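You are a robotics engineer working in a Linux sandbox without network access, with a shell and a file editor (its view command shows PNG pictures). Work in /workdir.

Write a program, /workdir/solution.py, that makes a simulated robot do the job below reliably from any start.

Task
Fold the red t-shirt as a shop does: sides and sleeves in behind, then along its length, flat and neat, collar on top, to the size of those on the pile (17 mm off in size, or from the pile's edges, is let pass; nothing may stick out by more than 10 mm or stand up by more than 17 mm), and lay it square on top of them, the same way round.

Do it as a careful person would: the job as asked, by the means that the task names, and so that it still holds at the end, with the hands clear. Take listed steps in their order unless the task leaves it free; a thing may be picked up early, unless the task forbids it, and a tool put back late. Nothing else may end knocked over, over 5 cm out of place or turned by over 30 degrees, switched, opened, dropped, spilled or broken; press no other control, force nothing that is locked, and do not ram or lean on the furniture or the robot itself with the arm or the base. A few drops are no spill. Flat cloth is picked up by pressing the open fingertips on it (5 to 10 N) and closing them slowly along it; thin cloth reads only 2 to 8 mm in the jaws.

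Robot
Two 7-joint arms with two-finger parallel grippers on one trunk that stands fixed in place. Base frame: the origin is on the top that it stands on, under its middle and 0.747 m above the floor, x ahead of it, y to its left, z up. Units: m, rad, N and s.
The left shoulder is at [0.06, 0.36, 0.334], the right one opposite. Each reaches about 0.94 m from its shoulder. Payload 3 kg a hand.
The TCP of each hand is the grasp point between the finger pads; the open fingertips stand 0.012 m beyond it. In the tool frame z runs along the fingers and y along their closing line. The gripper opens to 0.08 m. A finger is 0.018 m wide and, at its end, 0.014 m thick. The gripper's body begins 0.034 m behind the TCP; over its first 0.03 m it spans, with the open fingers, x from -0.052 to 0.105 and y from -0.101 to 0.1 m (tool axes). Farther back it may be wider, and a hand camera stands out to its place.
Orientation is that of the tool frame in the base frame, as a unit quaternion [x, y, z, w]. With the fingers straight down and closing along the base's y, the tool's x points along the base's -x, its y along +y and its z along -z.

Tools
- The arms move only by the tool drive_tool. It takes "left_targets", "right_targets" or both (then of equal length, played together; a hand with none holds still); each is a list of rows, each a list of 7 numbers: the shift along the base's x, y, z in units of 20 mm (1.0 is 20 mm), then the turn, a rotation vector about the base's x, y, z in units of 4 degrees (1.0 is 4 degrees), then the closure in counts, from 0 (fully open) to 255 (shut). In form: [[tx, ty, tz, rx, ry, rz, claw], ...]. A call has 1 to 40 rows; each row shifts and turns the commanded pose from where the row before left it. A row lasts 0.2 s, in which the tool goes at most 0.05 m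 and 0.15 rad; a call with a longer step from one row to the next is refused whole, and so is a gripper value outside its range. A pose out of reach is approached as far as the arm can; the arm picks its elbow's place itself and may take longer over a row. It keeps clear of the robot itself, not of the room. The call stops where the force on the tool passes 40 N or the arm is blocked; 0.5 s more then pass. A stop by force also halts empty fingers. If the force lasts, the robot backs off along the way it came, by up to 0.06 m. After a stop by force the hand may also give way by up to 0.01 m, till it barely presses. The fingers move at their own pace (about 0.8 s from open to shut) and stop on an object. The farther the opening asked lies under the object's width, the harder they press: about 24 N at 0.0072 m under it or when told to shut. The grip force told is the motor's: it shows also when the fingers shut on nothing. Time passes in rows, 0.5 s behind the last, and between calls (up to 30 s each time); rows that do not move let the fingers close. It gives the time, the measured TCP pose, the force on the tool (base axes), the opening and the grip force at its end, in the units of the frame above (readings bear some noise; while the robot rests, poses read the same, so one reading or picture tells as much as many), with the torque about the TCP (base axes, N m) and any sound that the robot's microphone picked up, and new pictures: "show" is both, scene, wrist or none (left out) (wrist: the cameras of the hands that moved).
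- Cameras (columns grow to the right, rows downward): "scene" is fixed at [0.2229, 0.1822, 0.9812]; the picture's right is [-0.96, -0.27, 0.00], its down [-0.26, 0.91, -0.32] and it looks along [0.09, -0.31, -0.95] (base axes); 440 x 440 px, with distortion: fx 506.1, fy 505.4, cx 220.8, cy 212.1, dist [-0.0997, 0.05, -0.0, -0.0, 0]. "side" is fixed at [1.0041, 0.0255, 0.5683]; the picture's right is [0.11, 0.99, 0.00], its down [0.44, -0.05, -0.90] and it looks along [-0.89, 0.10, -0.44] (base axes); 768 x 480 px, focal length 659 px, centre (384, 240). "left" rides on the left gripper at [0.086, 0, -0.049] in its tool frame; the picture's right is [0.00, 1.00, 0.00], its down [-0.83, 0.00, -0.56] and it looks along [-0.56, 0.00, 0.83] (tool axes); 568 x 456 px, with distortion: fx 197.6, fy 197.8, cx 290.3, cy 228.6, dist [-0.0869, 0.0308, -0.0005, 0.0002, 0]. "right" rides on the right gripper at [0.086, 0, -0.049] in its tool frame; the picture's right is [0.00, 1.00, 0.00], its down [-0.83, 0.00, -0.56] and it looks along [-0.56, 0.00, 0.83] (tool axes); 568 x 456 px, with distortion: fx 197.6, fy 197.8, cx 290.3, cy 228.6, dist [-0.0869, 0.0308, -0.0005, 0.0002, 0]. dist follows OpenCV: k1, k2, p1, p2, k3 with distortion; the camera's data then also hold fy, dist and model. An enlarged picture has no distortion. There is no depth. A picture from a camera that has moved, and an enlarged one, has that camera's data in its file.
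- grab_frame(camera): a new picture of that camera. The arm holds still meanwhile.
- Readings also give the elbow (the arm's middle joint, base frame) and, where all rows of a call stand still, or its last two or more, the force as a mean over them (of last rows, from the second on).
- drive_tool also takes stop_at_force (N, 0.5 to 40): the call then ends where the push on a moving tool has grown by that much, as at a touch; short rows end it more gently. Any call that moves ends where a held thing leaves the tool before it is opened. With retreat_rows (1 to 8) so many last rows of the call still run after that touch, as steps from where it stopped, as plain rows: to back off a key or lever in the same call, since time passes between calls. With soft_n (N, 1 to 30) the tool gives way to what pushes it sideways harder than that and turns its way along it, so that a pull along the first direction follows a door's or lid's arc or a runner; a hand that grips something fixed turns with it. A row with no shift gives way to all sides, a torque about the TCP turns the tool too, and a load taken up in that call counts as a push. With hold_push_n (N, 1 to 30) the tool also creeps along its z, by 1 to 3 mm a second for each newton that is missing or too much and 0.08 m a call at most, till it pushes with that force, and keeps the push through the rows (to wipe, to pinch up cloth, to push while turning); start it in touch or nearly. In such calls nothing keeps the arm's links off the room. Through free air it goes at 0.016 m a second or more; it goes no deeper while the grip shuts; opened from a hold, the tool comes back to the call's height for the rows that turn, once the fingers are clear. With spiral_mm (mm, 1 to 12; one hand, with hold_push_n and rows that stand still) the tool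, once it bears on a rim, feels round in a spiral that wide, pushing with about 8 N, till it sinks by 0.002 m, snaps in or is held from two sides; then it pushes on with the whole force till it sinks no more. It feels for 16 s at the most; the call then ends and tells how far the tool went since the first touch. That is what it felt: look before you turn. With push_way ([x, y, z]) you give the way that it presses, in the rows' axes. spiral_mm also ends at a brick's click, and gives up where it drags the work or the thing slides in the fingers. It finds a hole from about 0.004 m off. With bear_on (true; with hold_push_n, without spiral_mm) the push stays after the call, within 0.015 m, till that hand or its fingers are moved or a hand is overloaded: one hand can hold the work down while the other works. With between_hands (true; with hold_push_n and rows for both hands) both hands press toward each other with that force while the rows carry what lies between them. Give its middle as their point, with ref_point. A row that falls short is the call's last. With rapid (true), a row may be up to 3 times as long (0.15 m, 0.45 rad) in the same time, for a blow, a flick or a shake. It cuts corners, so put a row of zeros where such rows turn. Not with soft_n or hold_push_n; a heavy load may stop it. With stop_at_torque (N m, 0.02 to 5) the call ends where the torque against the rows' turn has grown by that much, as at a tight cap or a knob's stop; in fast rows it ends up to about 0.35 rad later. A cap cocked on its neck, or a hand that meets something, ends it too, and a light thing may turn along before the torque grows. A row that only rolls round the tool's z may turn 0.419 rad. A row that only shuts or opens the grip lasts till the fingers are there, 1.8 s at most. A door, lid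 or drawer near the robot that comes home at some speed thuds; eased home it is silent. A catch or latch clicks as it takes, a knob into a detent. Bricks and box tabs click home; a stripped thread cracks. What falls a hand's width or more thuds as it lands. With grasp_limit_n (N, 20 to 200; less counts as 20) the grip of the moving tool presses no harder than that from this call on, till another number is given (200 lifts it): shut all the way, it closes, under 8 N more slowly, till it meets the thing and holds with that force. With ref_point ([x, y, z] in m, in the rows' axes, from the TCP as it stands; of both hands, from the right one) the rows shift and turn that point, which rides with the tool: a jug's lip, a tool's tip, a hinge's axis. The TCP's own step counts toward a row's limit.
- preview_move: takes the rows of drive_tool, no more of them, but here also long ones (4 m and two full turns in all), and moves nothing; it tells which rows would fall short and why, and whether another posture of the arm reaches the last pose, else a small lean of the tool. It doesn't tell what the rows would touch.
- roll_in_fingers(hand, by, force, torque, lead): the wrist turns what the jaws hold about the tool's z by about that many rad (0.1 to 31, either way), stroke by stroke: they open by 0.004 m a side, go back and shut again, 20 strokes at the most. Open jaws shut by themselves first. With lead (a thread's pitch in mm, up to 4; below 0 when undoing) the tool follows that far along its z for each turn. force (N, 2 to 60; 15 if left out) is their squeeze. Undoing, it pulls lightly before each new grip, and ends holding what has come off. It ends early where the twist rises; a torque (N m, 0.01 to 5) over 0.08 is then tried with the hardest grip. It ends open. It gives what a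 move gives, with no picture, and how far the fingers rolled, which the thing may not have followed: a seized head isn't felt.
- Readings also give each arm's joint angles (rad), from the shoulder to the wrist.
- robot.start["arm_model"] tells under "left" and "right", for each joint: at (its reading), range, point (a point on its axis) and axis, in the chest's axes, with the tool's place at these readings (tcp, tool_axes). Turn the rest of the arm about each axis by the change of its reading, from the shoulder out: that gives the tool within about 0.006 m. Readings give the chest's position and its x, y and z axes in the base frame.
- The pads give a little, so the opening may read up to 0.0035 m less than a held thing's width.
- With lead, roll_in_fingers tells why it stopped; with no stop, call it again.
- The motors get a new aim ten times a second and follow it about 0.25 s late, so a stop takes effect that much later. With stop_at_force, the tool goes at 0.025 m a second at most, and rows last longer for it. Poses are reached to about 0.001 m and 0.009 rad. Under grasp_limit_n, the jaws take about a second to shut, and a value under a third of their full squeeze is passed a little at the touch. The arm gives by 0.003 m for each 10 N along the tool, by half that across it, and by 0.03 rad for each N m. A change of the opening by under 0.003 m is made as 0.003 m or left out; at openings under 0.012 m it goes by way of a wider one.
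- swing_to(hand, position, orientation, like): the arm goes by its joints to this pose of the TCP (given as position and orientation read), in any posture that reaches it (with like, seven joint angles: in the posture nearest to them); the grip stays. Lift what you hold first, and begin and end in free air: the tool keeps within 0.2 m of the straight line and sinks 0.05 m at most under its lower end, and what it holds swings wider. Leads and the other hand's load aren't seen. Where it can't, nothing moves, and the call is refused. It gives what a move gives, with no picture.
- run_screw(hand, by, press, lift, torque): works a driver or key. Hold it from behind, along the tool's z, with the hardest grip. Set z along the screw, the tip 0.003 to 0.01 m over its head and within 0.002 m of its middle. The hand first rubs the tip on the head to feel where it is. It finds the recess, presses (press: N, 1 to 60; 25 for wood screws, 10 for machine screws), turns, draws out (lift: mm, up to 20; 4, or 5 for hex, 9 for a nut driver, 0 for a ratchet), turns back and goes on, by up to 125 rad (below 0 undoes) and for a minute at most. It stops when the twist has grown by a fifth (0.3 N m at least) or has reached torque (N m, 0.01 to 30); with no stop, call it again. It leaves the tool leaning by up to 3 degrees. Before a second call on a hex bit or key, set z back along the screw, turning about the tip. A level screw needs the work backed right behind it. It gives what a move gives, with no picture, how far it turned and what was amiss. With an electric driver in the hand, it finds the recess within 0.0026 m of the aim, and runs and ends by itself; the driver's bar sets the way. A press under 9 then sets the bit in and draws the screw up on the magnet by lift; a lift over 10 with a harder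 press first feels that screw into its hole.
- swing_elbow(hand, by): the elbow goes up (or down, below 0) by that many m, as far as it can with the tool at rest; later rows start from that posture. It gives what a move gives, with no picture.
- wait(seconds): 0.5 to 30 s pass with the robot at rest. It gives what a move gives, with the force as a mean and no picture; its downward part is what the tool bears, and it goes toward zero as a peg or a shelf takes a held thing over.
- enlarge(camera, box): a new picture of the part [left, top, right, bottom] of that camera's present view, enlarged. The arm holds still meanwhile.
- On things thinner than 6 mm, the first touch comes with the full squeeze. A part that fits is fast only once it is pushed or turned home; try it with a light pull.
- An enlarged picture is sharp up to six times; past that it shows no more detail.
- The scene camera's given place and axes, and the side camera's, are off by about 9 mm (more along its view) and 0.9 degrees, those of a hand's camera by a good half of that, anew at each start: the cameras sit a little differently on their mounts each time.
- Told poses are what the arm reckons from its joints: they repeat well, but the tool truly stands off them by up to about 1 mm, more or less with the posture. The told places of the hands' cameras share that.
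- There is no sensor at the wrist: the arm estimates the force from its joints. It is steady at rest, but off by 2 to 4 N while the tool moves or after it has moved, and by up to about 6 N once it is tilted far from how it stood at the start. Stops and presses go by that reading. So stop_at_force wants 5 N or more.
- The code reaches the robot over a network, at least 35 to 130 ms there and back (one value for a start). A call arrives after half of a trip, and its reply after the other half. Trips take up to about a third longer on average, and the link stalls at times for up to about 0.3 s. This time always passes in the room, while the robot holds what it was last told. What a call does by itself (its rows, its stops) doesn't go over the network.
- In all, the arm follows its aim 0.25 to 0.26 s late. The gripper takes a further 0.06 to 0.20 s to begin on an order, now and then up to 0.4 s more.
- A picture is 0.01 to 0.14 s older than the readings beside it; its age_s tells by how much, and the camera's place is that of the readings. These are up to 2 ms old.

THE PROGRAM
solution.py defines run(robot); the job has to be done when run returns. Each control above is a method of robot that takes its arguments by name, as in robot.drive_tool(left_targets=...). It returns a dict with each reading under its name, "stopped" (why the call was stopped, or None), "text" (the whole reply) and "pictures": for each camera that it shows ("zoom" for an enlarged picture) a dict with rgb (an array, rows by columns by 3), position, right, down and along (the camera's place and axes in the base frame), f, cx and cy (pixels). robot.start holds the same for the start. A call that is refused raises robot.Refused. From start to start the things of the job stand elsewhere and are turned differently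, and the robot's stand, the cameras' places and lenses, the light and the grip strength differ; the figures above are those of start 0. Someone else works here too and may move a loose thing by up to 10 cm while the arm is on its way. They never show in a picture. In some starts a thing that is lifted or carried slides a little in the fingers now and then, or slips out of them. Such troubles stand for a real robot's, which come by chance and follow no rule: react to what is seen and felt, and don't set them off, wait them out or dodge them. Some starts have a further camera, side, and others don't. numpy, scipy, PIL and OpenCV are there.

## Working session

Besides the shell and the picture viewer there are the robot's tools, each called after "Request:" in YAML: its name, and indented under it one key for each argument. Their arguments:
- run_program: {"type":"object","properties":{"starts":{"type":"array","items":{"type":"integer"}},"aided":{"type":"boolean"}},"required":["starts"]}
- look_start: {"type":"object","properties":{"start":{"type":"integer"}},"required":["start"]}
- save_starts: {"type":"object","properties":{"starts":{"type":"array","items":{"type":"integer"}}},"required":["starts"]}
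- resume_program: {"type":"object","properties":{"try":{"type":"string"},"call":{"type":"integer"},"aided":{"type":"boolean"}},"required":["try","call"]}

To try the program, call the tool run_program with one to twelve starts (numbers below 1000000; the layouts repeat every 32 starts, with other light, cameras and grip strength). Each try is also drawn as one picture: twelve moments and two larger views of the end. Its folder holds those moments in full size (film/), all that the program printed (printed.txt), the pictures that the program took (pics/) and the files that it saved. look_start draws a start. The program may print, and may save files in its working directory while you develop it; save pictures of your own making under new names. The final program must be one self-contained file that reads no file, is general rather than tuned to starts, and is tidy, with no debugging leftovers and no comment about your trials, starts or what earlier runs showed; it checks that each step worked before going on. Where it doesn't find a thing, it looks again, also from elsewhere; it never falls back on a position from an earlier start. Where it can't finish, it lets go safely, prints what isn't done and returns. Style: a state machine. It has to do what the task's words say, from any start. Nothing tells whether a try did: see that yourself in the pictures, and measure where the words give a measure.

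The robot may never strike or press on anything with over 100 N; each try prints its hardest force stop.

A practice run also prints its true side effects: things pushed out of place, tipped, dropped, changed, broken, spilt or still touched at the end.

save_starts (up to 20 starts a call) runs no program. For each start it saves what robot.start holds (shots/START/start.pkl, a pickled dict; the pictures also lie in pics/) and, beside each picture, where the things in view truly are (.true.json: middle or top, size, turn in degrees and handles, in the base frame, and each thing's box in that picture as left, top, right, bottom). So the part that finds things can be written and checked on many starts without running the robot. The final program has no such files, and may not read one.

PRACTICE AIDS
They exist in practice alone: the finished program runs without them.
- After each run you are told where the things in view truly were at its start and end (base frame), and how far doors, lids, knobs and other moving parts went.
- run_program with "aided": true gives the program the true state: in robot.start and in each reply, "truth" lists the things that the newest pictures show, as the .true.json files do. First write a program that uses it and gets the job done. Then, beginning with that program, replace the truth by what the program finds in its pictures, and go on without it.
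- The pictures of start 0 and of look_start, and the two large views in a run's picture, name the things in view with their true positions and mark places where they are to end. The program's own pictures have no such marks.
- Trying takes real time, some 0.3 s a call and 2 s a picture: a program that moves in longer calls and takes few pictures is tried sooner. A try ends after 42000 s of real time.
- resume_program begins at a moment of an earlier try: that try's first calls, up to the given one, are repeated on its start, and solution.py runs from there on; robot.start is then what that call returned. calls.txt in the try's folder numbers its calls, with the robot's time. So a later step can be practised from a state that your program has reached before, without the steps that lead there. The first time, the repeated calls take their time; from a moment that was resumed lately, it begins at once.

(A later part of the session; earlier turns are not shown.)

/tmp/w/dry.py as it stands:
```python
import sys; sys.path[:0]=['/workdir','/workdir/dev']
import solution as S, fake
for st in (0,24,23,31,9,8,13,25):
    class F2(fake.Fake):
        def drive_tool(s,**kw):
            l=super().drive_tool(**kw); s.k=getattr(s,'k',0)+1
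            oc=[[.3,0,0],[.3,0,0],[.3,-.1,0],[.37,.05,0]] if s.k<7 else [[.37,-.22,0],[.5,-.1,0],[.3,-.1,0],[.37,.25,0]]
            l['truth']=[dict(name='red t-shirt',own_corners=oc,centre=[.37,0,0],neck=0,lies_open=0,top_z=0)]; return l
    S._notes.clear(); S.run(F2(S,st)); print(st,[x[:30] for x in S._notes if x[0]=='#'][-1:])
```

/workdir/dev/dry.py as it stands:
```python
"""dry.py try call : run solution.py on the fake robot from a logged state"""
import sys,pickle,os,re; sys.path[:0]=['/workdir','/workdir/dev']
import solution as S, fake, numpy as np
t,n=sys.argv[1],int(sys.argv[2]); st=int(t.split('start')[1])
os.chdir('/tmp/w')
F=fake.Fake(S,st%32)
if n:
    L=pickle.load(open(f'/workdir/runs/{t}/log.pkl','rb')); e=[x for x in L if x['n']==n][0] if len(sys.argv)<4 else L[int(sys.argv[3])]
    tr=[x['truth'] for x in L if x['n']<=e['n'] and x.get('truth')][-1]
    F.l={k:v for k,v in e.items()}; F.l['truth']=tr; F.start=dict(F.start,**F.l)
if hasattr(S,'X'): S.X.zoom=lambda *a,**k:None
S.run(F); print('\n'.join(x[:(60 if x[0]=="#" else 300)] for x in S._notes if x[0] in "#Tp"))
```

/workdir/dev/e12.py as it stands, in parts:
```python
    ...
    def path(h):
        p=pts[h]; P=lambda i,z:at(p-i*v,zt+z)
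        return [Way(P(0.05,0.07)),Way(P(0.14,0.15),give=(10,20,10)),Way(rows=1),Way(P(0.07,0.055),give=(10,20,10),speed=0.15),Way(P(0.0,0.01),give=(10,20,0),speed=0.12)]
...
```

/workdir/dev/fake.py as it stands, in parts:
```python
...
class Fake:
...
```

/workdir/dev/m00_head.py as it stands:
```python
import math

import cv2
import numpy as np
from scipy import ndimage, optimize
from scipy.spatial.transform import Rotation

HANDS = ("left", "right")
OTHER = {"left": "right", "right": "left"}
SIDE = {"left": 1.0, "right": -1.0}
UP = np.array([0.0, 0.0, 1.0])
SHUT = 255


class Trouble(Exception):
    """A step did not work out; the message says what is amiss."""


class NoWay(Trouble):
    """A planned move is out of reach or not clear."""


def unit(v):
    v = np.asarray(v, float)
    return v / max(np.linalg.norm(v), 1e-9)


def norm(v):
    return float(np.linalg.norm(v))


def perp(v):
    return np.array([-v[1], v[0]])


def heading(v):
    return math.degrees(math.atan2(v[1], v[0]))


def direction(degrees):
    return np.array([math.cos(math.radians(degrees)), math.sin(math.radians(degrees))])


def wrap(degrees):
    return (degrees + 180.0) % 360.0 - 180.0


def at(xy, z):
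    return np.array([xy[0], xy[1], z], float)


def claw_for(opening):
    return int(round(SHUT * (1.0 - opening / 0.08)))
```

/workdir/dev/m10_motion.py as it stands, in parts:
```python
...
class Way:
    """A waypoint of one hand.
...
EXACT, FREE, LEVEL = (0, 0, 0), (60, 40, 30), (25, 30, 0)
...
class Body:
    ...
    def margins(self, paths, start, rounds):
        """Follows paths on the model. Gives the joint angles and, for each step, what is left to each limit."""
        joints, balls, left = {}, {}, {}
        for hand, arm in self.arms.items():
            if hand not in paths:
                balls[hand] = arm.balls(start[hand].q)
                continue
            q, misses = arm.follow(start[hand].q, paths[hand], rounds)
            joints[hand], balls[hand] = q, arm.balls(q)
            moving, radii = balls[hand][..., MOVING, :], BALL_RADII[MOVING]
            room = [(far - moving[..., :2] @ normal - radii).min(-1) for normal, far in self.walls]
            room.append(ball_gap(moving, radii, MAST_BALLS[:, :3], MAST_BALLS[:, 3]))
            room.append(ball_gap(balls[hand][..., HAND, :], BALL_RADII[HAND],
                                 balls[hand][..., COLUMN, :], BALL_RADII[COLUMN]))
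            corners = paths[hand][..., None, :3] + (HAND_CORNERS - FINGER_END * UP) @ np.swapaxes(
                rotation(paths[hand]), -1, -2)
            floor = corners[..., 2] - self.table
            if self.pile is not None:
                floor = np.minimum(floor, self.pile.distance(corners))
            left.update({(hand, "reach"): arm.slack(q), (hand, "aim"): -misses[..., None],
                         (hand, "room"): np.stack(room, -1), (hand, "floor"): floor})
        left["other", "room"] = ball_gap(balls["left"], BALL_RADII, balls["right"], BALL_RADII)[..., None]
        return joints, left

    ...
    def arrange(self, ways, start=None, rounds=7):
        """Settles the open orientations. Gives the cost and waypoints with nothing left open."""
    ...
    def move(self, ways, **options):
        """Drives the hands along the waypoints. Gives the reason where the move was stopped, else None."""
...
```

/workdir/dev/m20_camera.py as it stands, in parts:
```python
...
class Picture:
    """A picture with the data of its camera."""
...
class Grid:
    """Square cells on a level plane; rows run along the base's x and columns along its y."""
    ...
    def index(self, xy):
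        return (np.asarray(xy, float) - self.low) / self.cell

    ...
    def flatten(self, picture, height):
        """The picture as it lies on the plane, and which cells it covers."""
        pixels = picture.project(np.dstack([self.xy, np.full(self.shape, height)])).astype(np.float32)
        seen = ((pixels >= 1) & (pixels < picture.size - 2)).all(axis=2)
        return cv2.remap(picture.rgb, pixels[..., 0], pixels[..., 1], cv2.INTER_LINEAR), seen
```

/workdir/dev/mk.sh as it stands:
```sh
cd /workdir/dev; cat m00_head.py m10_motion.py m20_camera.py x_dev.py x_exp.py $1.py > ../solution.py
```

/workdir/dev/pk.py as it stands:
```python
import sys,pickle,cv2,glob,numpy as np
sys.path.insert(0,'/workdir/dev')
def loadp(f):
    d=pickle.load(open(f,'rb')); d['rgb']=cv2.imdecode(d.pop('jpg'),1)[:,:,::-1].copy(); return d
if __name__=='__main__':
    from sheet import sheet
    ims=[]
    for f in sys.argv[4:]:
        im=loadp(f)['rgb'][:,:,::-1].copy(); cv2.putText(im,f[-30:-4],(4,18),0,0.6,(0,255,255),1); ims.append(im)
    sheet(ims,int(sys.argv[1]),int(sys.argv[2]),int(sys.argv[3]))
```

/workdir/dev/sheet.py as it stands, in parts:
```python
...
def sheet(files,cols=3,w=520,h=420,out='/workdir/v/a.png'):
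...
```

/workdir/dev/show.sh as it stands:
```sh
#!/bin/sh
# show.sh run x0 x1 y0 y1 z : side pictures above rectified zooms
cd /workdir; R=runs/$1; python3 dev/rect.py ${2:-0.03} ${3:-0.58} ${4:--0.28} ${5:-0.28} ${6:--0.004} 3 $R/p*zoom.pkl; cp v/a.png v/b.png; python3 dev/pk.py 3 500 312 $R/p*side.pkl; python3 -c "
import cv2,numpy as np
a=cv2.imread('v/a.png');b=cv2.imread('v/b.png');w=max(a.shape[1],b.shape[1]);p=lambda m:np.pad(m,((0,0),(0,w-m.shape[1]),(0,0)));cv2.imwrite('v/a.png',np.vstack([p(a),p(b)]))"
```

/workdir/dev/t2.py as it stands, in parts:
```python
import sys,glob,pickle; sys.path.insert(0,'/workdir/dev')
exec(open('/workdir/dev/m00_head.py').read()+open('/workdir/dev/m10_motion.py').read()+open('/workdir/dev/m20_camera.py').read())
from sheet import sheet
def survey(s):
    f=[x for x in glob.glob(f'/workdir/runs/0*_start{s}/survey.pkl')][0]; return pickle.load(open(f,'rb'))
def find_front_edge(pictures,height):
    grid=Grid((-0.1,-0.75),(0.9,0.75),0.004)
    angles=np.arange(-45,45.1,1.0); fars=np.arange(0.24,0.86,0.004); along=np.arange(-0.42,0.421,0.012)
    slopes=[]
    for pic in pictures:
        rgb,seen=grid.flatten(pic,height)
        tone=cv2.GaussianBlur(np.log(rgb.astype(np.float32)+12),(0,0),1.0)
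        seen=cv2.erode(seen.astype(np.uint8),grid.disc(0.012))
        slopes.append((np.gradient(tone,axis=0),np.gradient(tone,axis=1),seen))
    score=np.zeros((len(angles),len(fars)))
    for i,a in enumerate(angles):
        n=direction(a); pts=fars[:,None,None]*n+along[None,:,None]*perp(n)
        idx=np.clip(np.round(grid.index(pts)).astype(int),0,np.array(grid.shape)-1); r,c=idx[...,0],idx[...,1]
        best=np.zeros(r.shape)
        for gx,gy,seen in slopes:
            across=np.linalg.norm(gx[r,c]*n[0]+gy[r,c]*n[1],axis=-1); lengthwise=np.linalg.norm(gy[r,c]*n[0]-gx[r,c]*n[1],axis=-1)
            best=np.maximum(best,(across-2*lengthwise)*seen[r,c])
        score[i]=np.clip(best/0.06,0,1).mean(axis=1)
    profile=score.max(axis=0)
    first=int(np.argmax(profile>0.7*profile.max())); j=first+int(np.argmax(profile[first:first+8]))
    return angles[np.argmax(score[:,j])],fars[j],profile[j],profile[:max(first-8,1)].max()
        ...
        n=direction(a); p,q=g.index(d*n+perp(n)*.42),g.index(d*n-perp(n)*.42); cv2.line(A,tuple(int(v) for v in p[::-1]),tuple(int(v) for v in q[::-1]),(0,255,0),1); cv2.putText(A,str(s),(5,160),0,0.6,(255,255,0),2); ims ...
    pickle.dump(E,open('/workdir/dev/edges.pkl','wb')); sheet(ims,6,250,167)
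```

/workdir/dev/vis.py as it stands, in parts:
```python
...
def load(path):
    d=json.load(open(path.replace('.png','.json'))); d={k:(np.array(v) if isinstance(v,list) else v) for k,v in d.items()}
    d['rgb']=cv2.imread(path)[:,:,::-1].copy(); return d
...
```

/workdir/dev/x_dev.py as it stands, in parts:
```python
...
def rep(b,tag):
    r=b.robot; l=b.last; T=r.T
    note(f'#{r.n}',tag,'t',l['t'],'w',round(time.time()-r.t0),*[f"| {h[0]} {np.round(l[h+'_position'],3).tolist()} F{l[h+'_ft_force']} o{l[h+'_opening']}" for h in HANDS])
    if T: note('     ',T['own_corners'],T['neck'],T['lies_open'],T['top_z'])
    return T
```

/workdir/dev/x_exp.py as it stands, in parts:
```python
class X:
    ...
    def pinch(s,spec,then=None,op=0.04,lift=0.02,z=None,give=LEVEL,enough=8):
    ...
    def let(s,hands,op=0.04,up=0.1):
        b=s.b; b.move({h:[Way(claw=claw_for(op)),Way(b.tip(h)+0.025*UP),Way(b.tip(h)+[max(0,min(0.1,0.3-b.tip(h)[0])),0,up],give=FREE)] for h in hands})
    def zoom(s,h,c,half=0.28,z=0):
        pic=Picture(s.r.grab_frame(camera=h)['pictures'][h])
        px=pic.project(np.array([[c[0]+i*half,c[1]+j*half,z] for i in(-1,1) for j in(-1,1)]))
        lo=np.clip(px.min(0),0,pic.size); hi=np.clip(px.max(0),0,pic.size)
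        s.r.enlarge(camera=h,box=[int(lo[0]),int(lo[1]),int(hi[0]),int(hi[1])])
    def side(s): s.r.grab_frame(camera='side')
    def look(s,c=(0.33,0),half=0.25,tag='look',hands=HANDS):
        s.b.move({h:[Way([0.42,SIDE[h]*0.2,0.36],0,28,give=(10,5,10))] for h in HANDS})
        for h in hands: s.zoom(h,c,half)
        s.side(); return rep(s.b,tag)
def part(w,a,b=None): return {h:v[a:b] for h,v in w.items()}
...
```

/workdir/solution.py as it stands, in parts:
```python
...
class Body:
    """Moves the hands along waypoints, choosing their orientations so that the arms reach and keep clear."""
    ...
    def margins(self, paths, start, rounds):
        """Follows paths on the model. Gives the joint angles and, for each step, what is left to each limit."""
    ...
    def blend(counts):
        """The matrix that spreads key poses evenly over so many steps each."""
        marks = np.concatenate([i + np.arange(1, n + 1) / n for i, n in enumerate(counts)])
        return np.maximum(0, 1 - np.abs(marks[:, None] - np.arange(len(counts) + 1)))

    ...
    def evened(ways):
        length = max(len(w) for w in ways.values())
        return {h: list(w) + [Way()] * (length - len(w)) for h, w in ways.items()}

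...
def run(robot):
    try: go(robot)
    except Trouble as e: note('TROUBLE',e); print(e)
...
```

```bash
cd /workdir; cat > /tmp/lay.py <<'E'
import sys; sys.path.insert(0,'/workdir/dev')
from t2 import *
E=pickle.load(open('/workdir/dev/edges.pkl','rb')); T=pickle.load(open('/workdir/dev/truth0.pkl','rb'))
ims=[]
for s in range(32):
    P=survey(s)['pictures']; pics=[Picture(P[h]) for h in HANDS]
    g=Grid((-0.15,-0.8),(0.8,0.8),0.005); A,_=g.flatten(pics[0],-0.005); B,_=g.flatten(pics[1],-0.005); A[:,:160]=B[:,:160]; A=A[:,:,::-1].copy()
    a,d=E[s]; n=direction(a); p,q=g.index(d*n+perp(n)*.42),g.index(d*n-perp(n)*.42); cv2.line(A,tuple(int(v) for v in p[::-1]),tuple(int(v) for v in q[::-1]),(0,255,0),1); cv2.putText(A,str(s),(5,180),0,0.6,(255,255,0),2); ims.append(A)
sheet(ims,6,320,190)
E
python3 /tmp/lay.py
```

```text
(no output)
```

View /workdir/v/a.png

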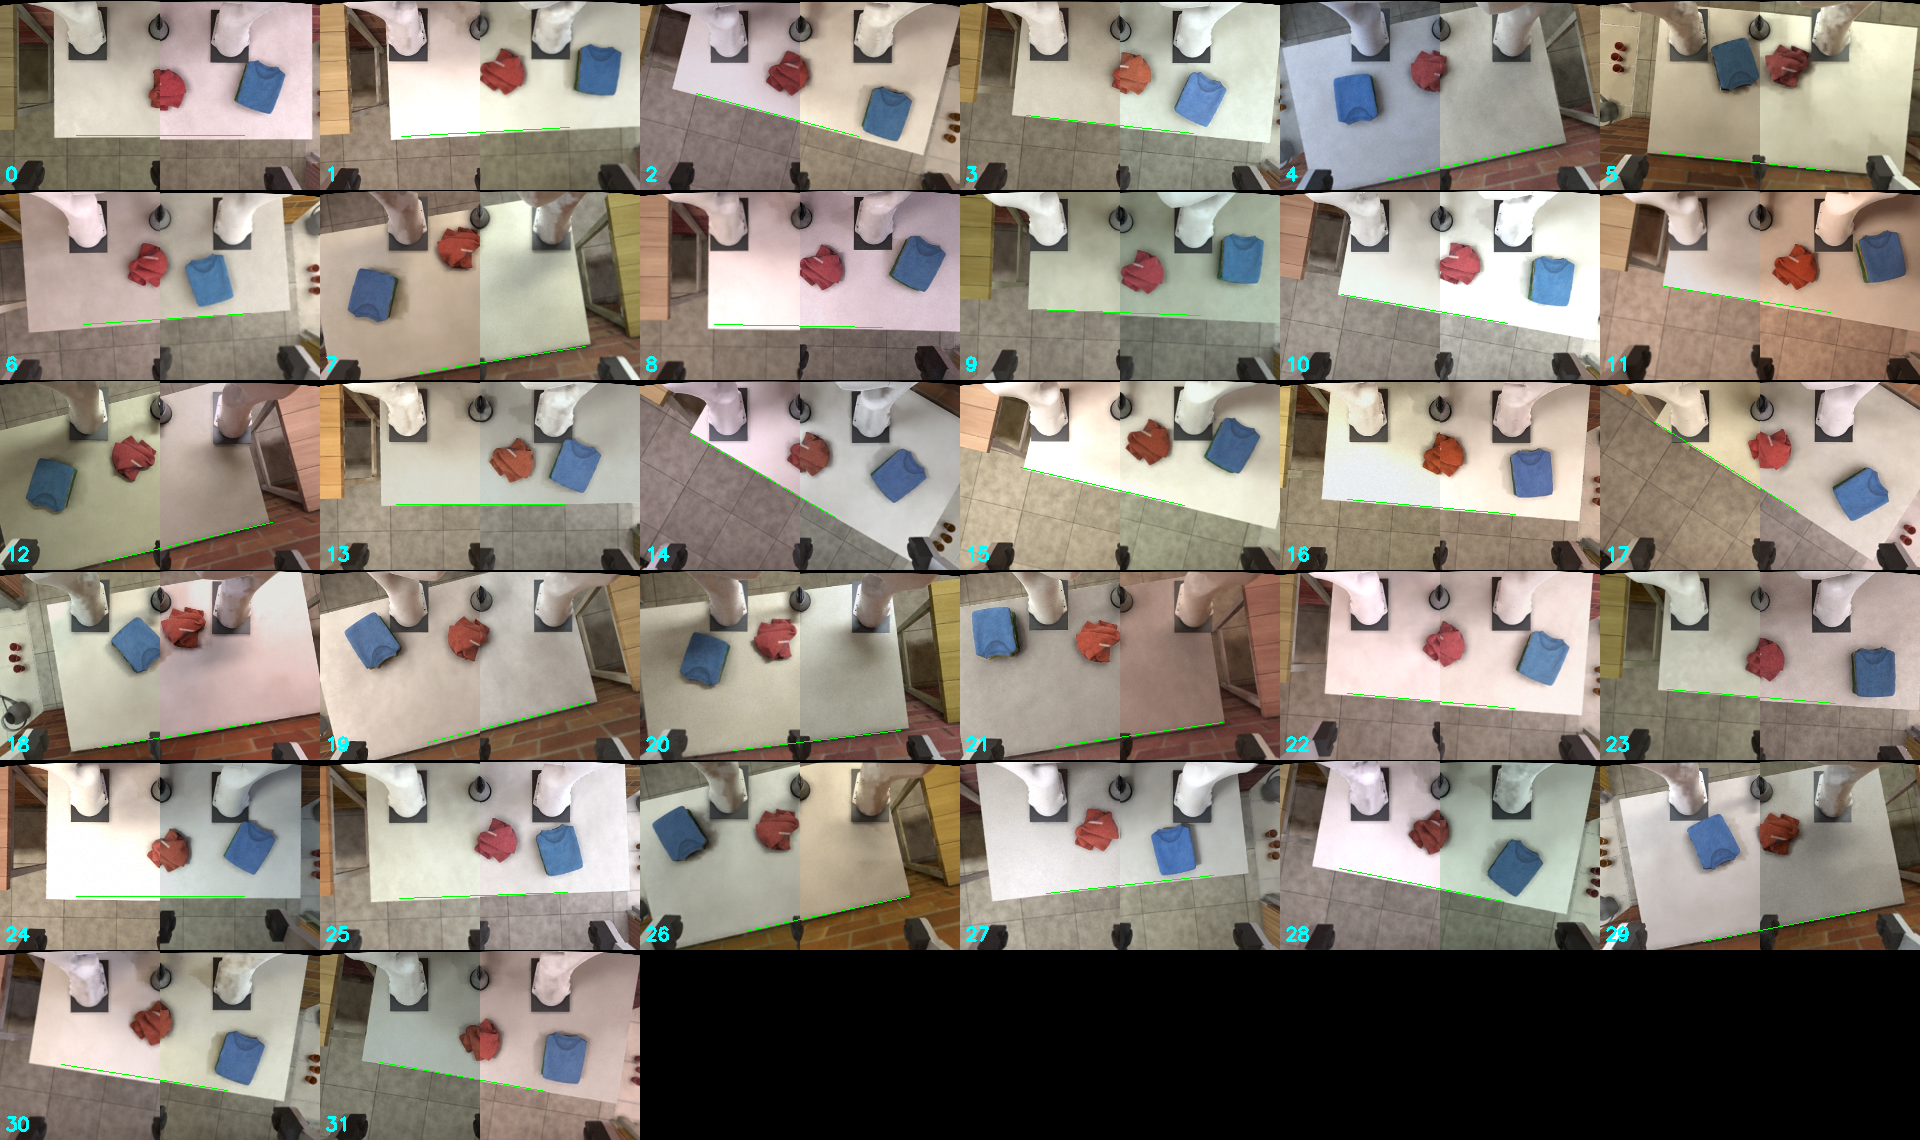

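```bash
cd /workdir; cat dev/e9.py dev/e10.py; cat runs/019_start0/calls.txt | cut -c1-150 | tail -22; python3 dev/rect.py 0.0 0.6 -0.35 0.35 -0.004 4 $(ls runs/01[2345]_start0/p*zoom.pkl runs/01[78]_start0/p*zoom.pkl | awk -F/ '{a[$2]=$0} END{for(k in a) print a[k]}' | sort)
```

```text
def flap(x,line,sgn):
    "open the collar flap; sgn: way from hem to collar along x"
    b=x.b; zt=x.zt; n=np.array(x.r.T['neck']); p=n[:2]+[sgn*0.014,0]; R=abs(line-p[0]); note('flap',p,R)
    arc=[Way([line-sgn*R*math.cos(a),p[1],zt+0.004+0.8*R*math.sin(a)]) for a in np.radians([30,60,90,120,150])]+[Way([line+sgn*(R+0.004),p[1],zt+0.006],rows=2)]
    h='left'
    b.move({'right':[Way([0.42,-0.33,0.3],0,give=FREE)]})
    w=x.pinch({h:(p,90)},{h:arc},lift=0.008,give=(10,30,0)); b.move(w,show='wrist'); rep(b,'flapped'); x.let([h])
def go(robot):
    x=X(robot,-0.004); b=x.b; zt=x.zt; D=0.216
    P=lambda h,X,Z:[X,SIDE[h]*D,Z]
    c,w=b.arrange({h:[Way(P(h,0.3,0.36),give=FREE),Way(P(h,0.13,0.37),give=FREE,pitch=30),Way(rows=1),Way(P(h,0.17,0.32),rows=2),Way(P(h,0.40,0.08),give=FREE,rows=8),Way(P(h,0.49,zt+0.006),give=FREE,rows=5)] for h in HANDS})
    note('plan',c,*[np.array([[v.yaw,v.pitch,v.roll] for v in w[h]]).round() for h in w])
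    b.move(w,show='scene'); rep(b,'laid'); x.let(HANDS); T=x.look(hands=['right'])
    flap(x,0.48,1); T=x.look(hands=['right'])
def go(robot):
    x=X(robot,-0.004); b=x.b; zt=x.zt
    b.move({'left':[Way(claw=claw_for(0.04)),Way([0.3,0.2,0.15],0,20,give=FREE)]},show='wrist')
    oc=np.array(x.r.T['own_corners'])
    spec={'left':(oc[0,:2]+[-0.011,-0.011],-45),'right':(oc[1,:2]+[-0.011,0.011],45)}
    D=0.146; P=lambda h,X,Z:[X,SIDE[h]*D,zt+Z]
    w=x.pinch(spec,{h:[Way(P(h,0.53,0.04)),Way(P(h,0.675,0.06),give=FREE),Way(P(h,0.43,0.315),give=FREE,rows=9,spin=-45*SIDE[h]),Way(P(h,0.36,0.29),rows=2),Way(P(h,0.155,0.06),give=FREE,rows=8,spin=-45*SIDE[h]),Way(P(h,0.10,0.006),give=FREE,rows=3)] for h in HANDS},op=0.034)
    b.move(part(w,0,3)); x.side(); rep(b,'top'); b.move(part(w,3),show='scene'); rep(b,'laid')
    x.let(HANDS); x.look((0.31,0))
14 35.7 s drive_tool
15 37.3 s drive_tool
16 40.8 s drive_tool
17 40.9 s grab_frame
18 44.0 s drive_tool
19 45.6 s drive_tool
20 47.6 s drive_tool
21 49.9 s drive_tool
22 53.9 s drive_tool
23 55.8 s drive_tool
24 57.7 s drive_tool
25 59.3 s drive_tool
26 63.4 s drive_tool
27 63.5 s grab_frame
28 67.5 s drive_tool
29 70.4 s drive_tool
30 72.6 s drive_tool
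31 72.7 s grab_frame
32 72.8 s enlarge
33 72.9 s grab_frame
34 73.0 s enlarge
35 73.1 s grab_frame
```

View /workdir/v/a.png

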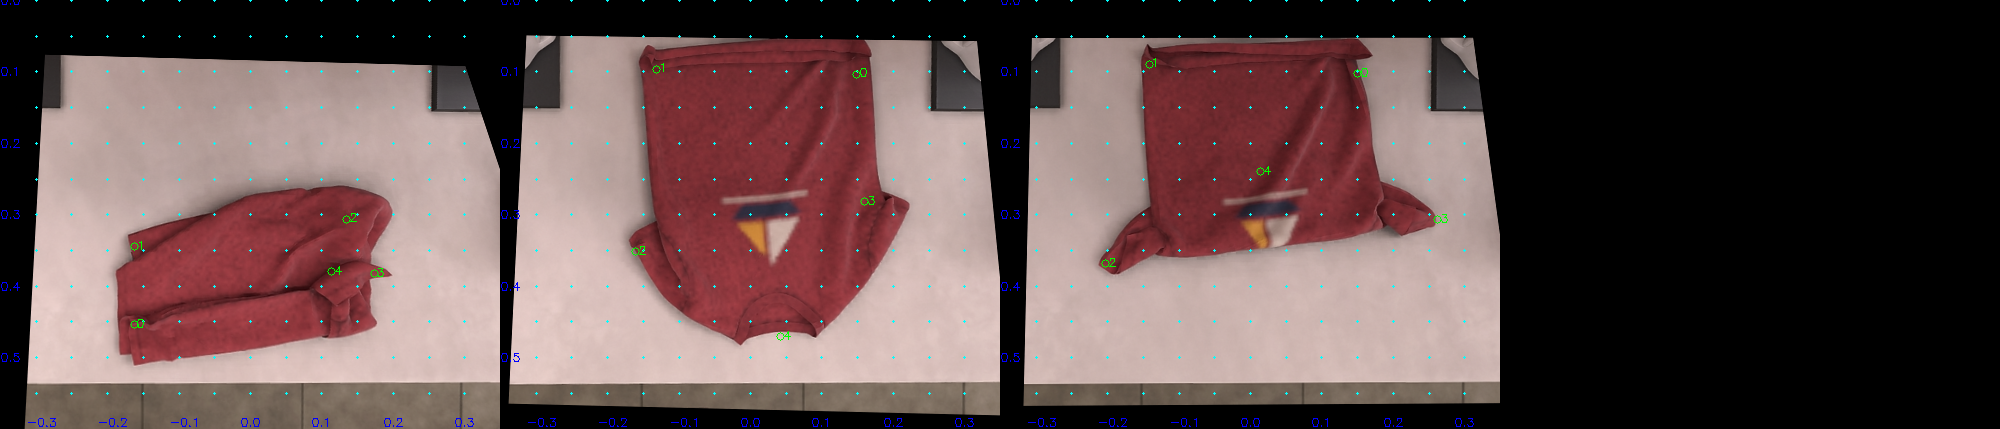

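```bash
cd /workdir; cat > dev/e13.py <<'E'
def go(robot):
    x=X(robot,-0.004); b=x.b; zt=x.zt
    D=0.146; P=lambda h,X,Z:[X,SIDE[h]*D,zt+Z]
    c,w=b.arrange({h:[Way(P(h,0.45,0.05),give=FREE,rows=5,spin=-25*SIDE[h]),Way(P(h,0.25,0.03),give=FREE,rows=8,spin=-45*SIDE[h]),Way(P(h,0.15,0.006),give=FREE,rows=4)] for h in HANDS})
    b.move(w,show='scene'); rep(b,'laid')
    x.let(HANDS); x.look((0.34,0))
E
sh dev/mk.sh e13; python3 dev/dry.py 019_start0 6
```

```text
#1 laid t 67.3 w 0 | l [0.154, 0.142, 0.012] F[0.3, 0.7, -0.
#4 look t 70.7 w 0 | l [0.426, 0.199, 0.371] F[0.3, 0.7, -0.
```

Request:
resume_program:
  try: "019_start0"
  call: 26
  aided: true

```text
start 0: the program ran to its end; ended at 72 s after 8 calls; force stops 0; side effects: none; picture: runs/020_start0/film.png
truly, at the start (base frame, m): red t-shirt middle [0.292, 0.045, 0.014], its own corners (two of the hem, then the upper outer ends) [[0.328, 0.087, -0.004], [0.291, 0.038, -0.006], [0.236, 0.087, -0.006], [0.38, -0.041, -0.006]], the middle of its top edge [0.265, -0.006, -0.005], 22% lying open; folded blue t-shirt middle [0.279, 0.497, 0.045], turned 71.0 degrees; folded yellow t-shirt middle [0.271, 0.503, 0.023], turned 72.0 degrees; folded green t-shirt middle [0.275, 0.494, 0.003], turned 70.0 degrees
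truly, at the end (base frame, m): red t-shirt middle [0.337, 0.036, -0.004], its own corners (two of the hem, then the upper outer ends) [[0.144, 0.147, 0.025], [0.147, -0.135, 0.004], [0.481, -0.189, 0.003], [0.437, 0.198, 0.011]], the middle of its top edge [0.533, 0.069, -0.006], 94% lying open
```

```bash
cd /workdir; PX=640 sh dev/show.sh 020_start0 0.05 0.6 -0.28 0.28; cat runs/020_start0/notes.txt; tail -9 runs/020_start0/calls.txt
```

```text
#1 laid t 67.5 w 35 | l [0.154, 0.142, 0.012] F[3.6, -0.5, 2.4] o0.0031 | r [0.156, -0.144, 0.013] F[-1.0, -0.6, 2.3] o0.002
      [[0.163, 0.14, 0.002], [0.159, -0.143, 0.006], [0.484, -0.19, 0.003], [0.449, 0.195, 0.011]] [0.541, 0.064, -0.006] 0.93 0.014
#8 look t 71.6 w 56 | l [0.425, 0.2, 0.37] F[0.0, 2.1, -0.7] o0.0402 | r [0.425, -0.2, 0.37] F[-1.6, 1.0, -0.4] o0.0398
      [[0.144, 0.147, 0.025], [0.147, -0.135, 0.004], [0.481, -0.189, 0.003], [0.437, 0.198, 0.011]] [0.533, 0.069, -0.006] 0.94 0.025
26 63.4 s drive_tool
27 67.5 s drive_tool
28 69.5 s drive_tool
29 71.6 s drive_tool
30 71.7 s grab_frame
31 71.8 s enlarge
32 71.9 s grab_frame
33 72.0 s enlarge
34 72.1 s grab_frame
```

View /workdir/v/a.png

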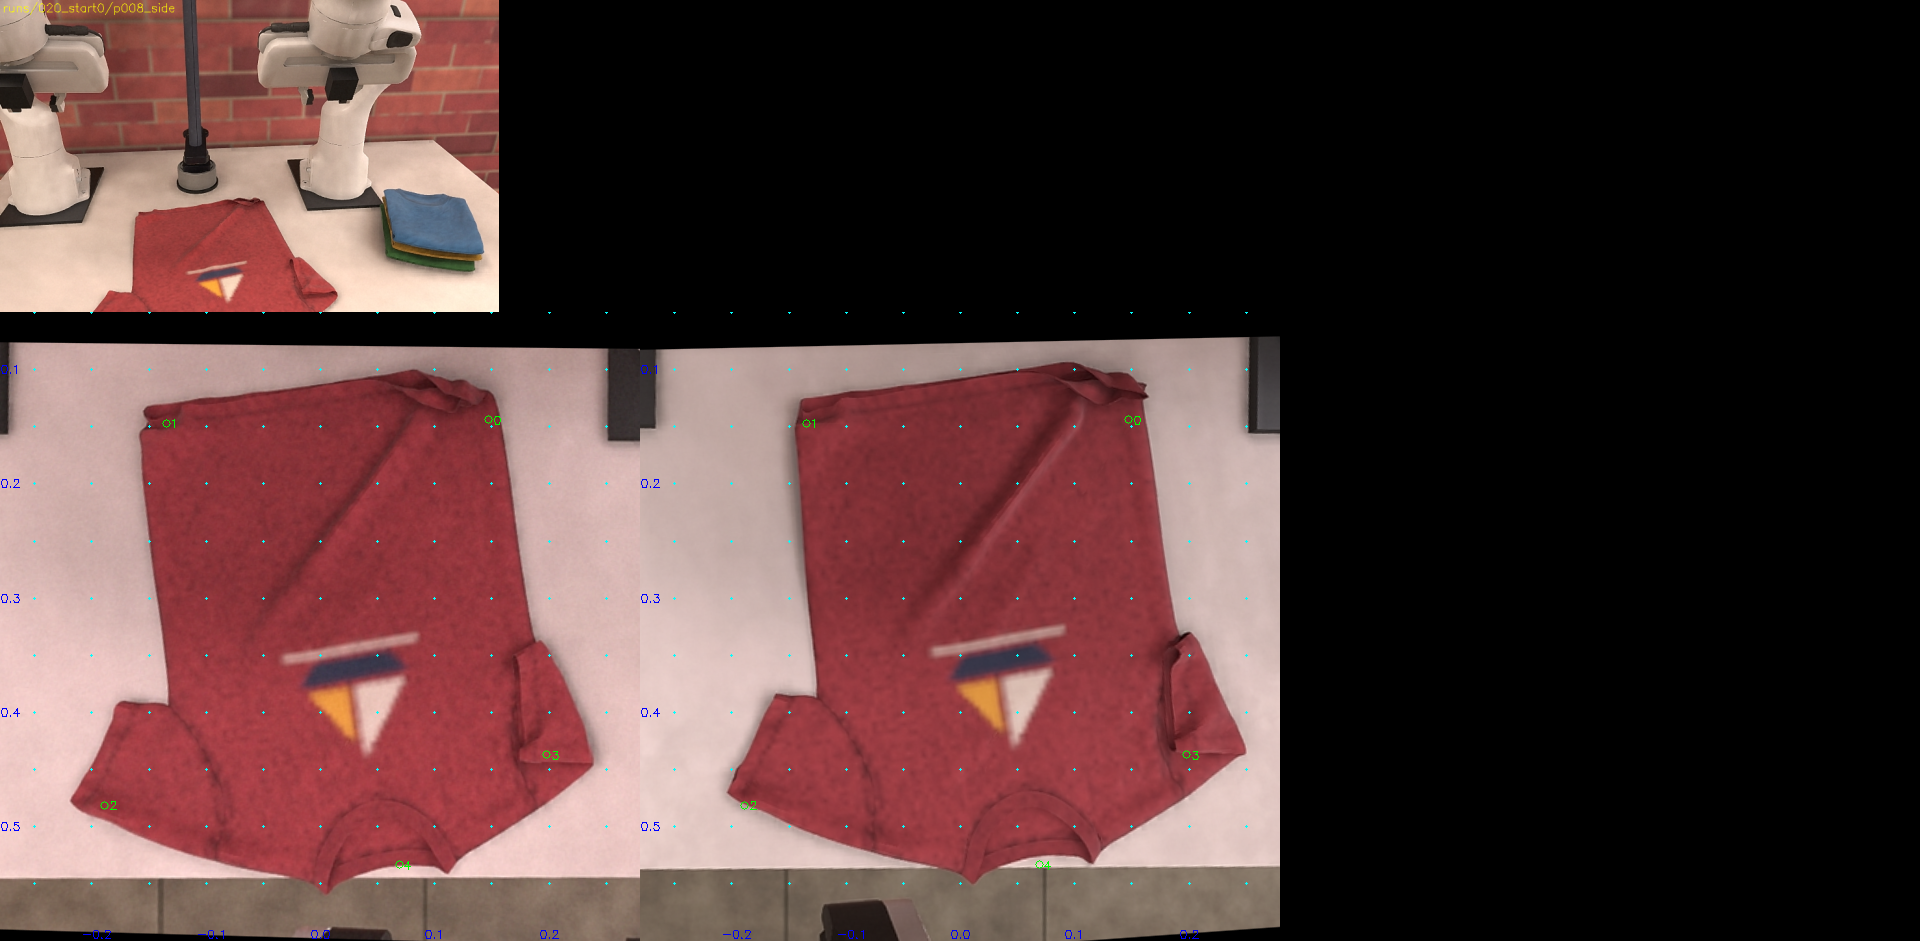

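```bash
cd /workdir; cat > dev/e14.py <<'E'
def fold(x,o,ang,sgn,pts,close,half=0.0945):
    b=x.b; zt=x.zt; u=direction(ang); v=perp(u)*sgn
    def path(h):
        al,ac=pts[h]; R=ac-half
        w=[Way(at(o+al*u+(half+R*math.cos(a))*v,zt+0.006+0.75*R*math.sin(a)),speed=0.15) for a in np.radians([40,70,100,130,155])]
        w[2].give=(10,20,10)
        return w+[Way(at(o+al*u+(half-R+0.004)*v,zt+0.008),give=(10,20,0),rows=2)]
    w=x.pinch({h:(o+pts[h][0]*u+pts[h][1]*v,ang+close[h]) for h in HANDS},{h:path(h) for h in HANDS},op=0.028,lift=0.01,give=(10,30,0),enough=15)
    b.move(part(w,0,3)); x.side(); b.move(part(w,3),show='wrist'); rep(b,'folded'); x.let(HANDS,op=0.028)
def go(robot):
    x=X(robot,-0.004); b=x.b; zt=x.zt
    o=np.array([0.118,0.002])
    fold(x,o,7.6,-1,{'right':(0.014,0.14),'left':(0.32,0.238)},{'right':0,'left':0}); x.look((0.33,0),hands=['left'])
    fold(x,o,7.6,1,{'left':(0.014,0.14),'right':(0.34,0.188)},{'right':90,'left':90}); x.look((0.33,0))
E
sh dev/mk.sh e14; python3 dev/dry.py 020_start0 3
```

```text
not enough reach for the right arm near [ 0.45 -0.08  0.18]
TROUBLE not enough reach for the right arm near [ 0.45 -0.08  0.18]
```

```bash
cd /workdir; cat > dev/dbg.py <<'E'
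"""dbg.py try n: dry run that prints the plans that are refused"""
import sys,pickle,os; sys.path[:0]=['/workdir','/workdir/dev']
import solution as S, fake, numpy as np, traceback
np.set_printoptions(precision=2,suppress=True,linewidth=170)
os.chdir('/tmp/w'); t,n=sys.argv[1],int(sys.argv[2])
F=fake.Fake(S,int(t.split('start')[1])%32)
L=pickle.load(open(f'/workdir/runs/{t}/log.pkl','rb')); e=[x for x in L if x['n']==n][0]
tr=[x['truth'] for x in L if x['n']<=e['n'] and x.get('truth')][-1]
F.l=dict(e); F.l['truth']=tr; F.start=dict(F.start,**F.l)
S.X.zoom=lambda *a,**k:None
old=S.Body.rows
def rows(s,w,start=None):
    try: return old(s,w,start)
    except S.NoWay as e:
        print(e); st=start or s.now; w=s.evened(w)
        keys={h:s.keys(h,st[h].pose,v)[0] for h,v in w.items()}; B=s.blend([6]*len(next(iter(w.values()))))
        j,l=s.margins({h:(B@k)[None] for h,k in keys.items()},st,3)
        for h in w:
            print(h,st[h].q)
            for i in range(len(w[h]))[:int(os.environ.get('N',4))]: print('  ',keys[h][i+1],j[h][0,6*i+5],l[h,'room'][0,6*i:6*i+6].min(0),l['other','room'][0,6*i:6*i+6].min())
        raise
S.Body.rows=rows
S.run(F)
E
python3 dev/dbg.py 020_start0 3
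```

```text
not enough reach for the right arm near [ 0.47 -0.19  0.11]
left [ 0.16 -0.18  0.17  2.13  0.15  1.66  0.28]
   [  0.47  -0.19   0.11 -82.4   -0.05   0.  ] [ 0.55  0.73  0.45  1.64 -0.39  0.86 -0.27] [0.17 0.23 0.28] -0.024586465044550712
   [  0.47  -0.19   0.02 -82.4   -0.05   0.  ] [ 0.6   0.9   0.39  1.6  -0.46  0.73 -0.24] [0.28 0.24 0.5 ] 0.013687611773719487
   [  0.47  -0.19  -0.   -82.4   -0.05   0.  ] [ 0.61  0.94  0.37  1.58 -0.47  0.71 -0.24] [0.29 0.24 0.5 ] -0.0015118015541579627
   [  0.46  -0.16   0.07 -82.4   -0.05   0.  ] [ 0.52  0.72  0.43  1.77 -0.42  0.74 -0.27] [0.28 0.24 0.48] 0.0009037681997800667
right [-0.17 -0.19  0.49  2.12  0.17  1.68  0.23]
   [ 0.15 -0.13  0.11 97.54 17.66  0.  ] [ 0.54 -0.4   0.89  3.01  0.31  0.71 -0.63] [0.04 0.06 0.09] -0.024586465044550712
   [ 0.15 -0.13  0.02 97.54 17.66  0.  ] [ 0.12  0.31  0.89  2.89 -1.    0.52  0.3 ] [0.07 0.05 0.08] 0.013687611773719487
   [ 0.15 -0.13 -0.   97.54 17.66  0.  ] [ 0.21  0.42  0.76  2.85 -1.16  0.54  0.42] [0.24 0.05 0.08] -0.0015118015541579627
   [ 0.15 -0.12  0.02 97.54 17.66  0.  ] [ 0.09  0.29  0.96  2.89 -0.92  0.54  0.25] [0.23 0.04 0.08] 0.0009037681997800667
not enough reach for the right arm near [ 0.45 -0.07  0.18]
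left [ 0.16 -0.18  0.17  2.13  0.15  1.66  0.28]
   [  0.47  -0.19   0.11 -77.05  21.76   0.  ] [ 0.72  0.98  0.42  1.13 -0.46  1.47 -0.18] [0.18 0.21 0.29] 0.017104330452167096
   [  0.47  -0.19   0.02 -77.05  21.76   0.  ] [ 0.74  1.13  0.39  1.09 -0.49  1.37 -0.17] [0.29 0.21 0.53] 0.08699104227246532
   [  0.47  -0.19  -0.   -77.05  21.76   0.  ] [ 0.75  1.18  0.38  1.06 -0.5   1.35 -0.17] [0.3  0.21 0.53] 0.09025021935231398
   [  0.46  -0.16   0.07 -77.05  21.76   0.  ] [ 0.65  0.92  0.42  1.35 -0.48  1.33 -0.16] [0.29 0.21 0.5 ] 0.09320855683687568
right [-0.17 -0.19  0.49  2.12  0.17  1.68  0.23]
   [  0.15  -0.13   0.11 -65.73  12.01   0.  ] [ 0.44 -0.76  1.17  3.17  1.5   0.78  1.33] [-0.05  0.08  0.06] 0.017104330452167096
   [  0.15  -0.13   0.02 -65.73  12.01   0.  ] [-0.37 -0.56  1.99  2.98  2.04  0.64  0.81] [-0.03  0.03  0.04] 0.08699104227246532
   [  0.15  -0.13  -0.   -65.73  12.01   0.  ] [-0.46 -0.66  2.11  2.95  2.13  0.71  0.78] [-0.02  0.02  0.05] 0.09025021935231398
   [  0.15  -0.12   0.02 -65.73  12.01   0.  ] [-0.34 -0.52  1.95  2.97  1.99  0.59  0.86] [-0.02  0.02  0.05] 0.09320855683687568
not enough aim for the right arm near [0.43 0.09 0.01]
left [ 0.16 -0.18  0.17  2.13  0.15  1.66  0.28]
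   [ 0.47 -0.19  0.11 71.4  34.87  0.  ] [0.54 0.65 0.37 1.87 0.74 0.47 1.42] [0.17 0.23 0.3 ] 0.03287510165697937
   [ 0.47 -0.19  0.02 71.4  34.87  0.  ] [0.53 0.86 0.4  1.78 0.77 0.36 1.31] [0.28 0.25 0.48] 0.04889915527895921
   [ 0.47 -0.19 -0.   71.4  34.87  0.  ] [0.53 0.91 0.4  1.76 0.77 0.34 1.28] [0.29 0.26 0.48] 0.03906232200702294
   [ 0.46 -0.16  0.07 71.4  34.87  0.  ] [0.46 0.67 0.42 1.95 0.79 0.41 1.3 ] [0.28 0.26 0.45] 0.042041799239914655
right [-0.17 -0.19  0.49  2.12  0.17  1.68  0.23]
   [ 0.15 -0.13  0.11 69.98 28.93  0.  ] [ 0.31 -0.21  0.95  2.85  0.2   0.94 -0.18] [0.09 0.05 0.1 ] 0.03287510165697937
   [ 0.15 -0.13  0.02 69.98 28.93  0.  ] [ 0.28  0.34  0.76  2.8  -0.5   0.68  0.33] [0.14 0.02 0.09] 0.04889915527895921
   [ 0.15 -0.13 -0.   69.98 28.93  0.  ] [ 0.35  0.42  0.66  2.77 -0.6   0.64  0.41] [0.24 0.02 0.09] 0.03906232200702294
   [ 0.15 -0.12  0.02 69.98 28.93  0.  ] [ 0.27  0.32  0.81  2.78 -0.45  0.71  0.32] [0.24 0.01 0.09] 0.042041799239914655
not enough reach for the right arm near [ 0.45 -0.08  0.18]
left [ 0.16 -0.18  0.17  2.13  0.15  1.66  0.28]
   [ 0.47 -0.19  0.11 81.66 24.59  0.  ] [0.66 0.62 0.27 1.89 0.43 0.4  1.9 ] [0.17 0.22 0.3 ] 0.05450739308963893
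   [ 0.47 -0.19  0.02 81.66 24.59  0.  ] [0.65 0.82 0.3  1.82 0.45 0.27 1.83] [0.27 0.22 0.49] 0.10531796242195393
   [ 0.47 -0.19 -0.   81.66 24.59  0.  ] [0.64 0.87 0.3  1.8  0.45 0.25 1.81] [0.28 0.23 0.49] 0.10519621610702307
   [ 0.46 -0.16  0.07 81.66 24.59  0.  ] [0.58 0.64 0.33 1.98 0.47 0.3  1.81] [0.27 0.23 0.46] 0.10396554277477421
right [-0.17 -0.19  0.49  2.12  0.17  1.68  0.23]
   [  0.15  -0.13   0.11 -66.8   13.62   0.  ] [ 0.45 -0.76  1.16  3.18  1.54  0.77  1.31] [-0.05  0.08  0.06] 0.05450739308963893
   [  0.15  -0.13   0.02 -66.8   13.62   0.  ] [-0.38 -0.55  1.99  2.99  2.08  0.65  0.78] [-0.03  0.04  0.04] 0.10531796242195393
   [  0.15  -0.13  -0.   -66.8   13.62   0.  ] [-0.47 -0.65  2.11  2.95  2.17  0.73  0.75] [-0.01  0.02  0.05] 0.10519621610702307
   [  0.15  -0.12   0.02 -66.8   13.62   0.  ] [-0.35 -0.51  1.94  2.98  2.03  0.61  0.83] [-0.01  0.02  0.05] 0.10396554277477421
not enough reach for the right arm near [ 0.45 -0.08  0.18]
```

```bash
cd /workdir; cat > dev/e14.py <<'E'
def fold(x,o,ang,sgn,pts,close,half=0.0945,up=0.1):
    b=x.b; zt=x.zt; u=direction(ang); v=perp(u)*sgn
    def path(h):
        al,ac=pts[h]; R=ac-half
        w=[Way(at(o+al*u+(half+R*math.cos(a))*v,zt+0.006+0.75*R*math.sin(a)),speed=0.15) for a in np.radians([40,70,100,130,155])]
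        w[2].give=(10,20,10)
        return w+[Way(at(o+al*u+(half-R+0.004)*v,zt+0.008),give=(10,20,0),rows=2)]
    w=x.pinch({h:(o+pts[h][0]*u+pts[h][1]*v,ang+close) for h in pts},{h:path(h) for h in pts},op=0.028,lift=0.01,give=(10,30,0),enough=15)
    b.move(w,show='wrist'); rep(b,'folded'); x.let(list(pts),op=0.028)
def go(robot):
    x=X(robot,-0.004); b=x.b; zt=x.zt
    o=np.array([0.118,0.002])
    b.move({'left':[Way([0.42,0.3,0.36],0,28,give=(10,5,10))]})
    fold(x,o,7.6,-1,{'right':(0.32,0.238)},0); x.zoom('left',(0.33,0))
    fold(x,o,7.6,-1,{'right':(0.014,0.14)},0); b.move({'right':[Way([0.42,-0.3,0.36],0,28,give=(10,5,10))]}); x.zoom('right',(0.33,0)); x.side()
    fold(x,o,7.6,1,{'left':(0.34,0.188)},90); x.zoom('right',(0.33,0))
    fold(x,o,7.6,1,{'left':(0.014,0.14)},90); x.look((0.33,0))
E
sh dev/mk.sh e14; python3 dev/dry.py 020_start0 3
```

```text
not enough floor for the right arm near [ 0.15 -0.13 -0.02]
plan 0 1.931 0.043 [[94.0, 10.0, 0.0], [94.0, 1.0, 0.0]]
#3 touch t 78.1 w 0 | l [0.426, 0.3, 0.371] F[0.0, 2.1, -0.7
#4 shut t 79.6 w 0 | l [0.426, 0.3, 0.371] F[0.0, 2.1, -0.7]
#5 folded t 83.3 w 0 | l [0.426, 0.3, 0.371] F[0.0, 2.1, -0.
plan 0 46.487 0.1 [[100.0, 30.0, 0.0], [127.0, -10.0, 0.0]]
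TROUBLE not enough floor for the right arm near [ 0.15 -0.13 -0.02]
```

```bash
cd /workdir; python3 - <<'E'
p='dev/m10_motion.py'; s=open(p).read()
s=s.replace("floor = corners[..., 2] - self.table\n","floor = corners[..., 2] - np.minimum(self.table, paths[hand][..., 2:3])\n")
open(p,'w').write(s)
E
sh dev/mk.sh e14; python3 dev/dry.py 020_start0 3
```

```text
not enough reach for the right arm near [ 0.17 -0.05  0.05]
plan 0 1.931 0.044 [[94.0, 10.0, 0.0], [94.0, 1.0, 0.0]]
#3 touch t 78.1 w 0 | l [0.426, 0.3, 0.371] F[0.0, 2.1, -0.7
#4 shut t 79.6 w 0 | l [0.426, 0.3, 0.371] F[0.0, 2.1, -0.7]
#5 folded t 83.3 w 0 | l [0.426, 0.3, 0.371] F[0.0, 2.1, -0.
plan 0 46.487 0.117 [[100.0, 30.0, 0.0], [127.0, -10.0, 0.0]]
#8 touch t 89.2 w 0 | l [0.426, 0.3, 0.371] F[0.0, 2.1, -0.7
#9 shut t 90.7 w 0 | l [0.426, 0.3, 0.371] F[0.0, 2.1, -0.7]
#10 folded t 93.6 w 0 | l [0.426, 0.3, 0.371] F[0.0, 2.1, -0
TROUBLE not enough reach for the right arm near [ 0.17 -0.05  0.05]
```

```bash
cd /workdir; python3 - <<'E'
p='dev/dbg.py'; s=open(p).read()
s=s.replace("S.run(F)","""mv0=S.Body.move
def mv(s,w,**k):
    r=mv0(s,w,**k)
    if os.environ.get('V'): print('moved',*[f'{h[0]} {s.now[h].pose} {s.now[h].q}' for h in w])
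    return r
S.Body.move=mv
S.run(F)""")
open(p,'w').write(s)
E
V=1 python3 dev/dbg.py 020_start0 3
```

```text
moved l [ 0.42  0.3   0.36  0.04 28.    0.04] [ 0.07 -0.25  0.05  2.2   0.07  1.68  0.11]
moved r [ 0.47 -0.19  0.02 94.06  9.88  0.  ] [-0.01  0.43  0.35  2.46 -0.8   0.44 -0.57]
moved r [ 0.47 -0.19 -0.01 94.06  9.88  0.  ] [ 0.03  0.5   0.3   2.43 -0.87  0.41 -0.51]
moved r [ 0.47 -0.19  0.   94.06  9.88  0.  ] [ 0.01  0.47  0.32  2.44 -0.84  0.42 -0.54]
moved r [ 0.43  0.09  0.   93.8   0.92  0.  ] [ 0.4   0.73  0.45  2.02 -0.62  0.55 -0.34]
moved r [ 0.43  0.09  0.1  88.39  3.74  6.95] [ 0.42  0.47  0.49  2.09 -0.58  0.68 -0.22]
moved r [ 0.15 -0.13  0.02 99.58 29.86  0.  ] [ 0.45  0.32  0.72  2.79 -0.75  0.73  0.17]
moved r [ 0.15 -0.13 -0.01 99.58 29.86  0.  ] [ 0.5   0.42  0.63  2.75 -0.86  0.72  0.26]
moved r [ 0.15 -0.13  0.   99.58 29.86  0.  ] [ 0.48  0.38  0.67  2.77 -0.81  0.73  0.22]
moved r [  0.14  -0.05   0.   127.34 -10.04   0.  ] [ 0.57  0.46  0.34  2.66 -1.9  -0.02  0.55]
not enough reach for the right arm near [ 0.17 -0.05  0.05]
right [ 0.57  0.46  0.34  2.66 -1.9  -0.02  0.55]
   [  0.14  -0.05   0.   127.34 -10.04   0.  ] [ 0.57  0.46  0.34  2.66 -1.9  -0.02  0.55] [0.25 0.04 0.14] 0.2780720214254274
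   [  0.14  -0.05   0.03 127.34 -10.04   0.  ] [ 0.64  0.32  0.27  2.81 -1.37 -0.09  0.05] [0.23 0.04 0.14] 0.28031913316660684
   [   0.24   -0.05    0.1  -535.05   -7.04   23.71] [ 0.79  0.24 -0.22  2.62  4.31 -0.49  5.7 ] [ 0.15 -0.03  0.12] 0.14234335868360937
not enough reach for the right arm near [ 0.17 -0.05  0.05]
```

```bash
cd /workdir; cat runs/017_start0/notes.txt; ls runs/017_start0 runs/017_start0/film; python3 - <<'E'
import pickle,numpy as np
L=pickle.load(open('/workdir/runs/017_start0/log.pkl','rb'))
for e in L:
    if e['call']=='drive_tool' and e['n'] in (6,8):
        r=np.array(e['kw']['left_targets']); print(e['n'],np.round(np.array(e['left_position'])+(np.cumsum(r[:,:3],0)-r[:,:3].sum(0))*0.02,2)[:,[0,2]].tolist())
E
```

```text
TROUBLE not enough reach for the left arm near [0.2  0.15 0.11]
runs/017_start0:
calls.txt
film
film.png
log.pkl
notes.txt
p001_left.pkl
pics
printed.txt
solution.py

runs/017_start0/film:
00_41s.png
01_41s.png
02_41s.png
03_48s.png
04_48s.png
05_48s.png
06_48s.png
07_48s.png
08_48s.png
09_50s.png
10_50s.png
11_50s.png
```

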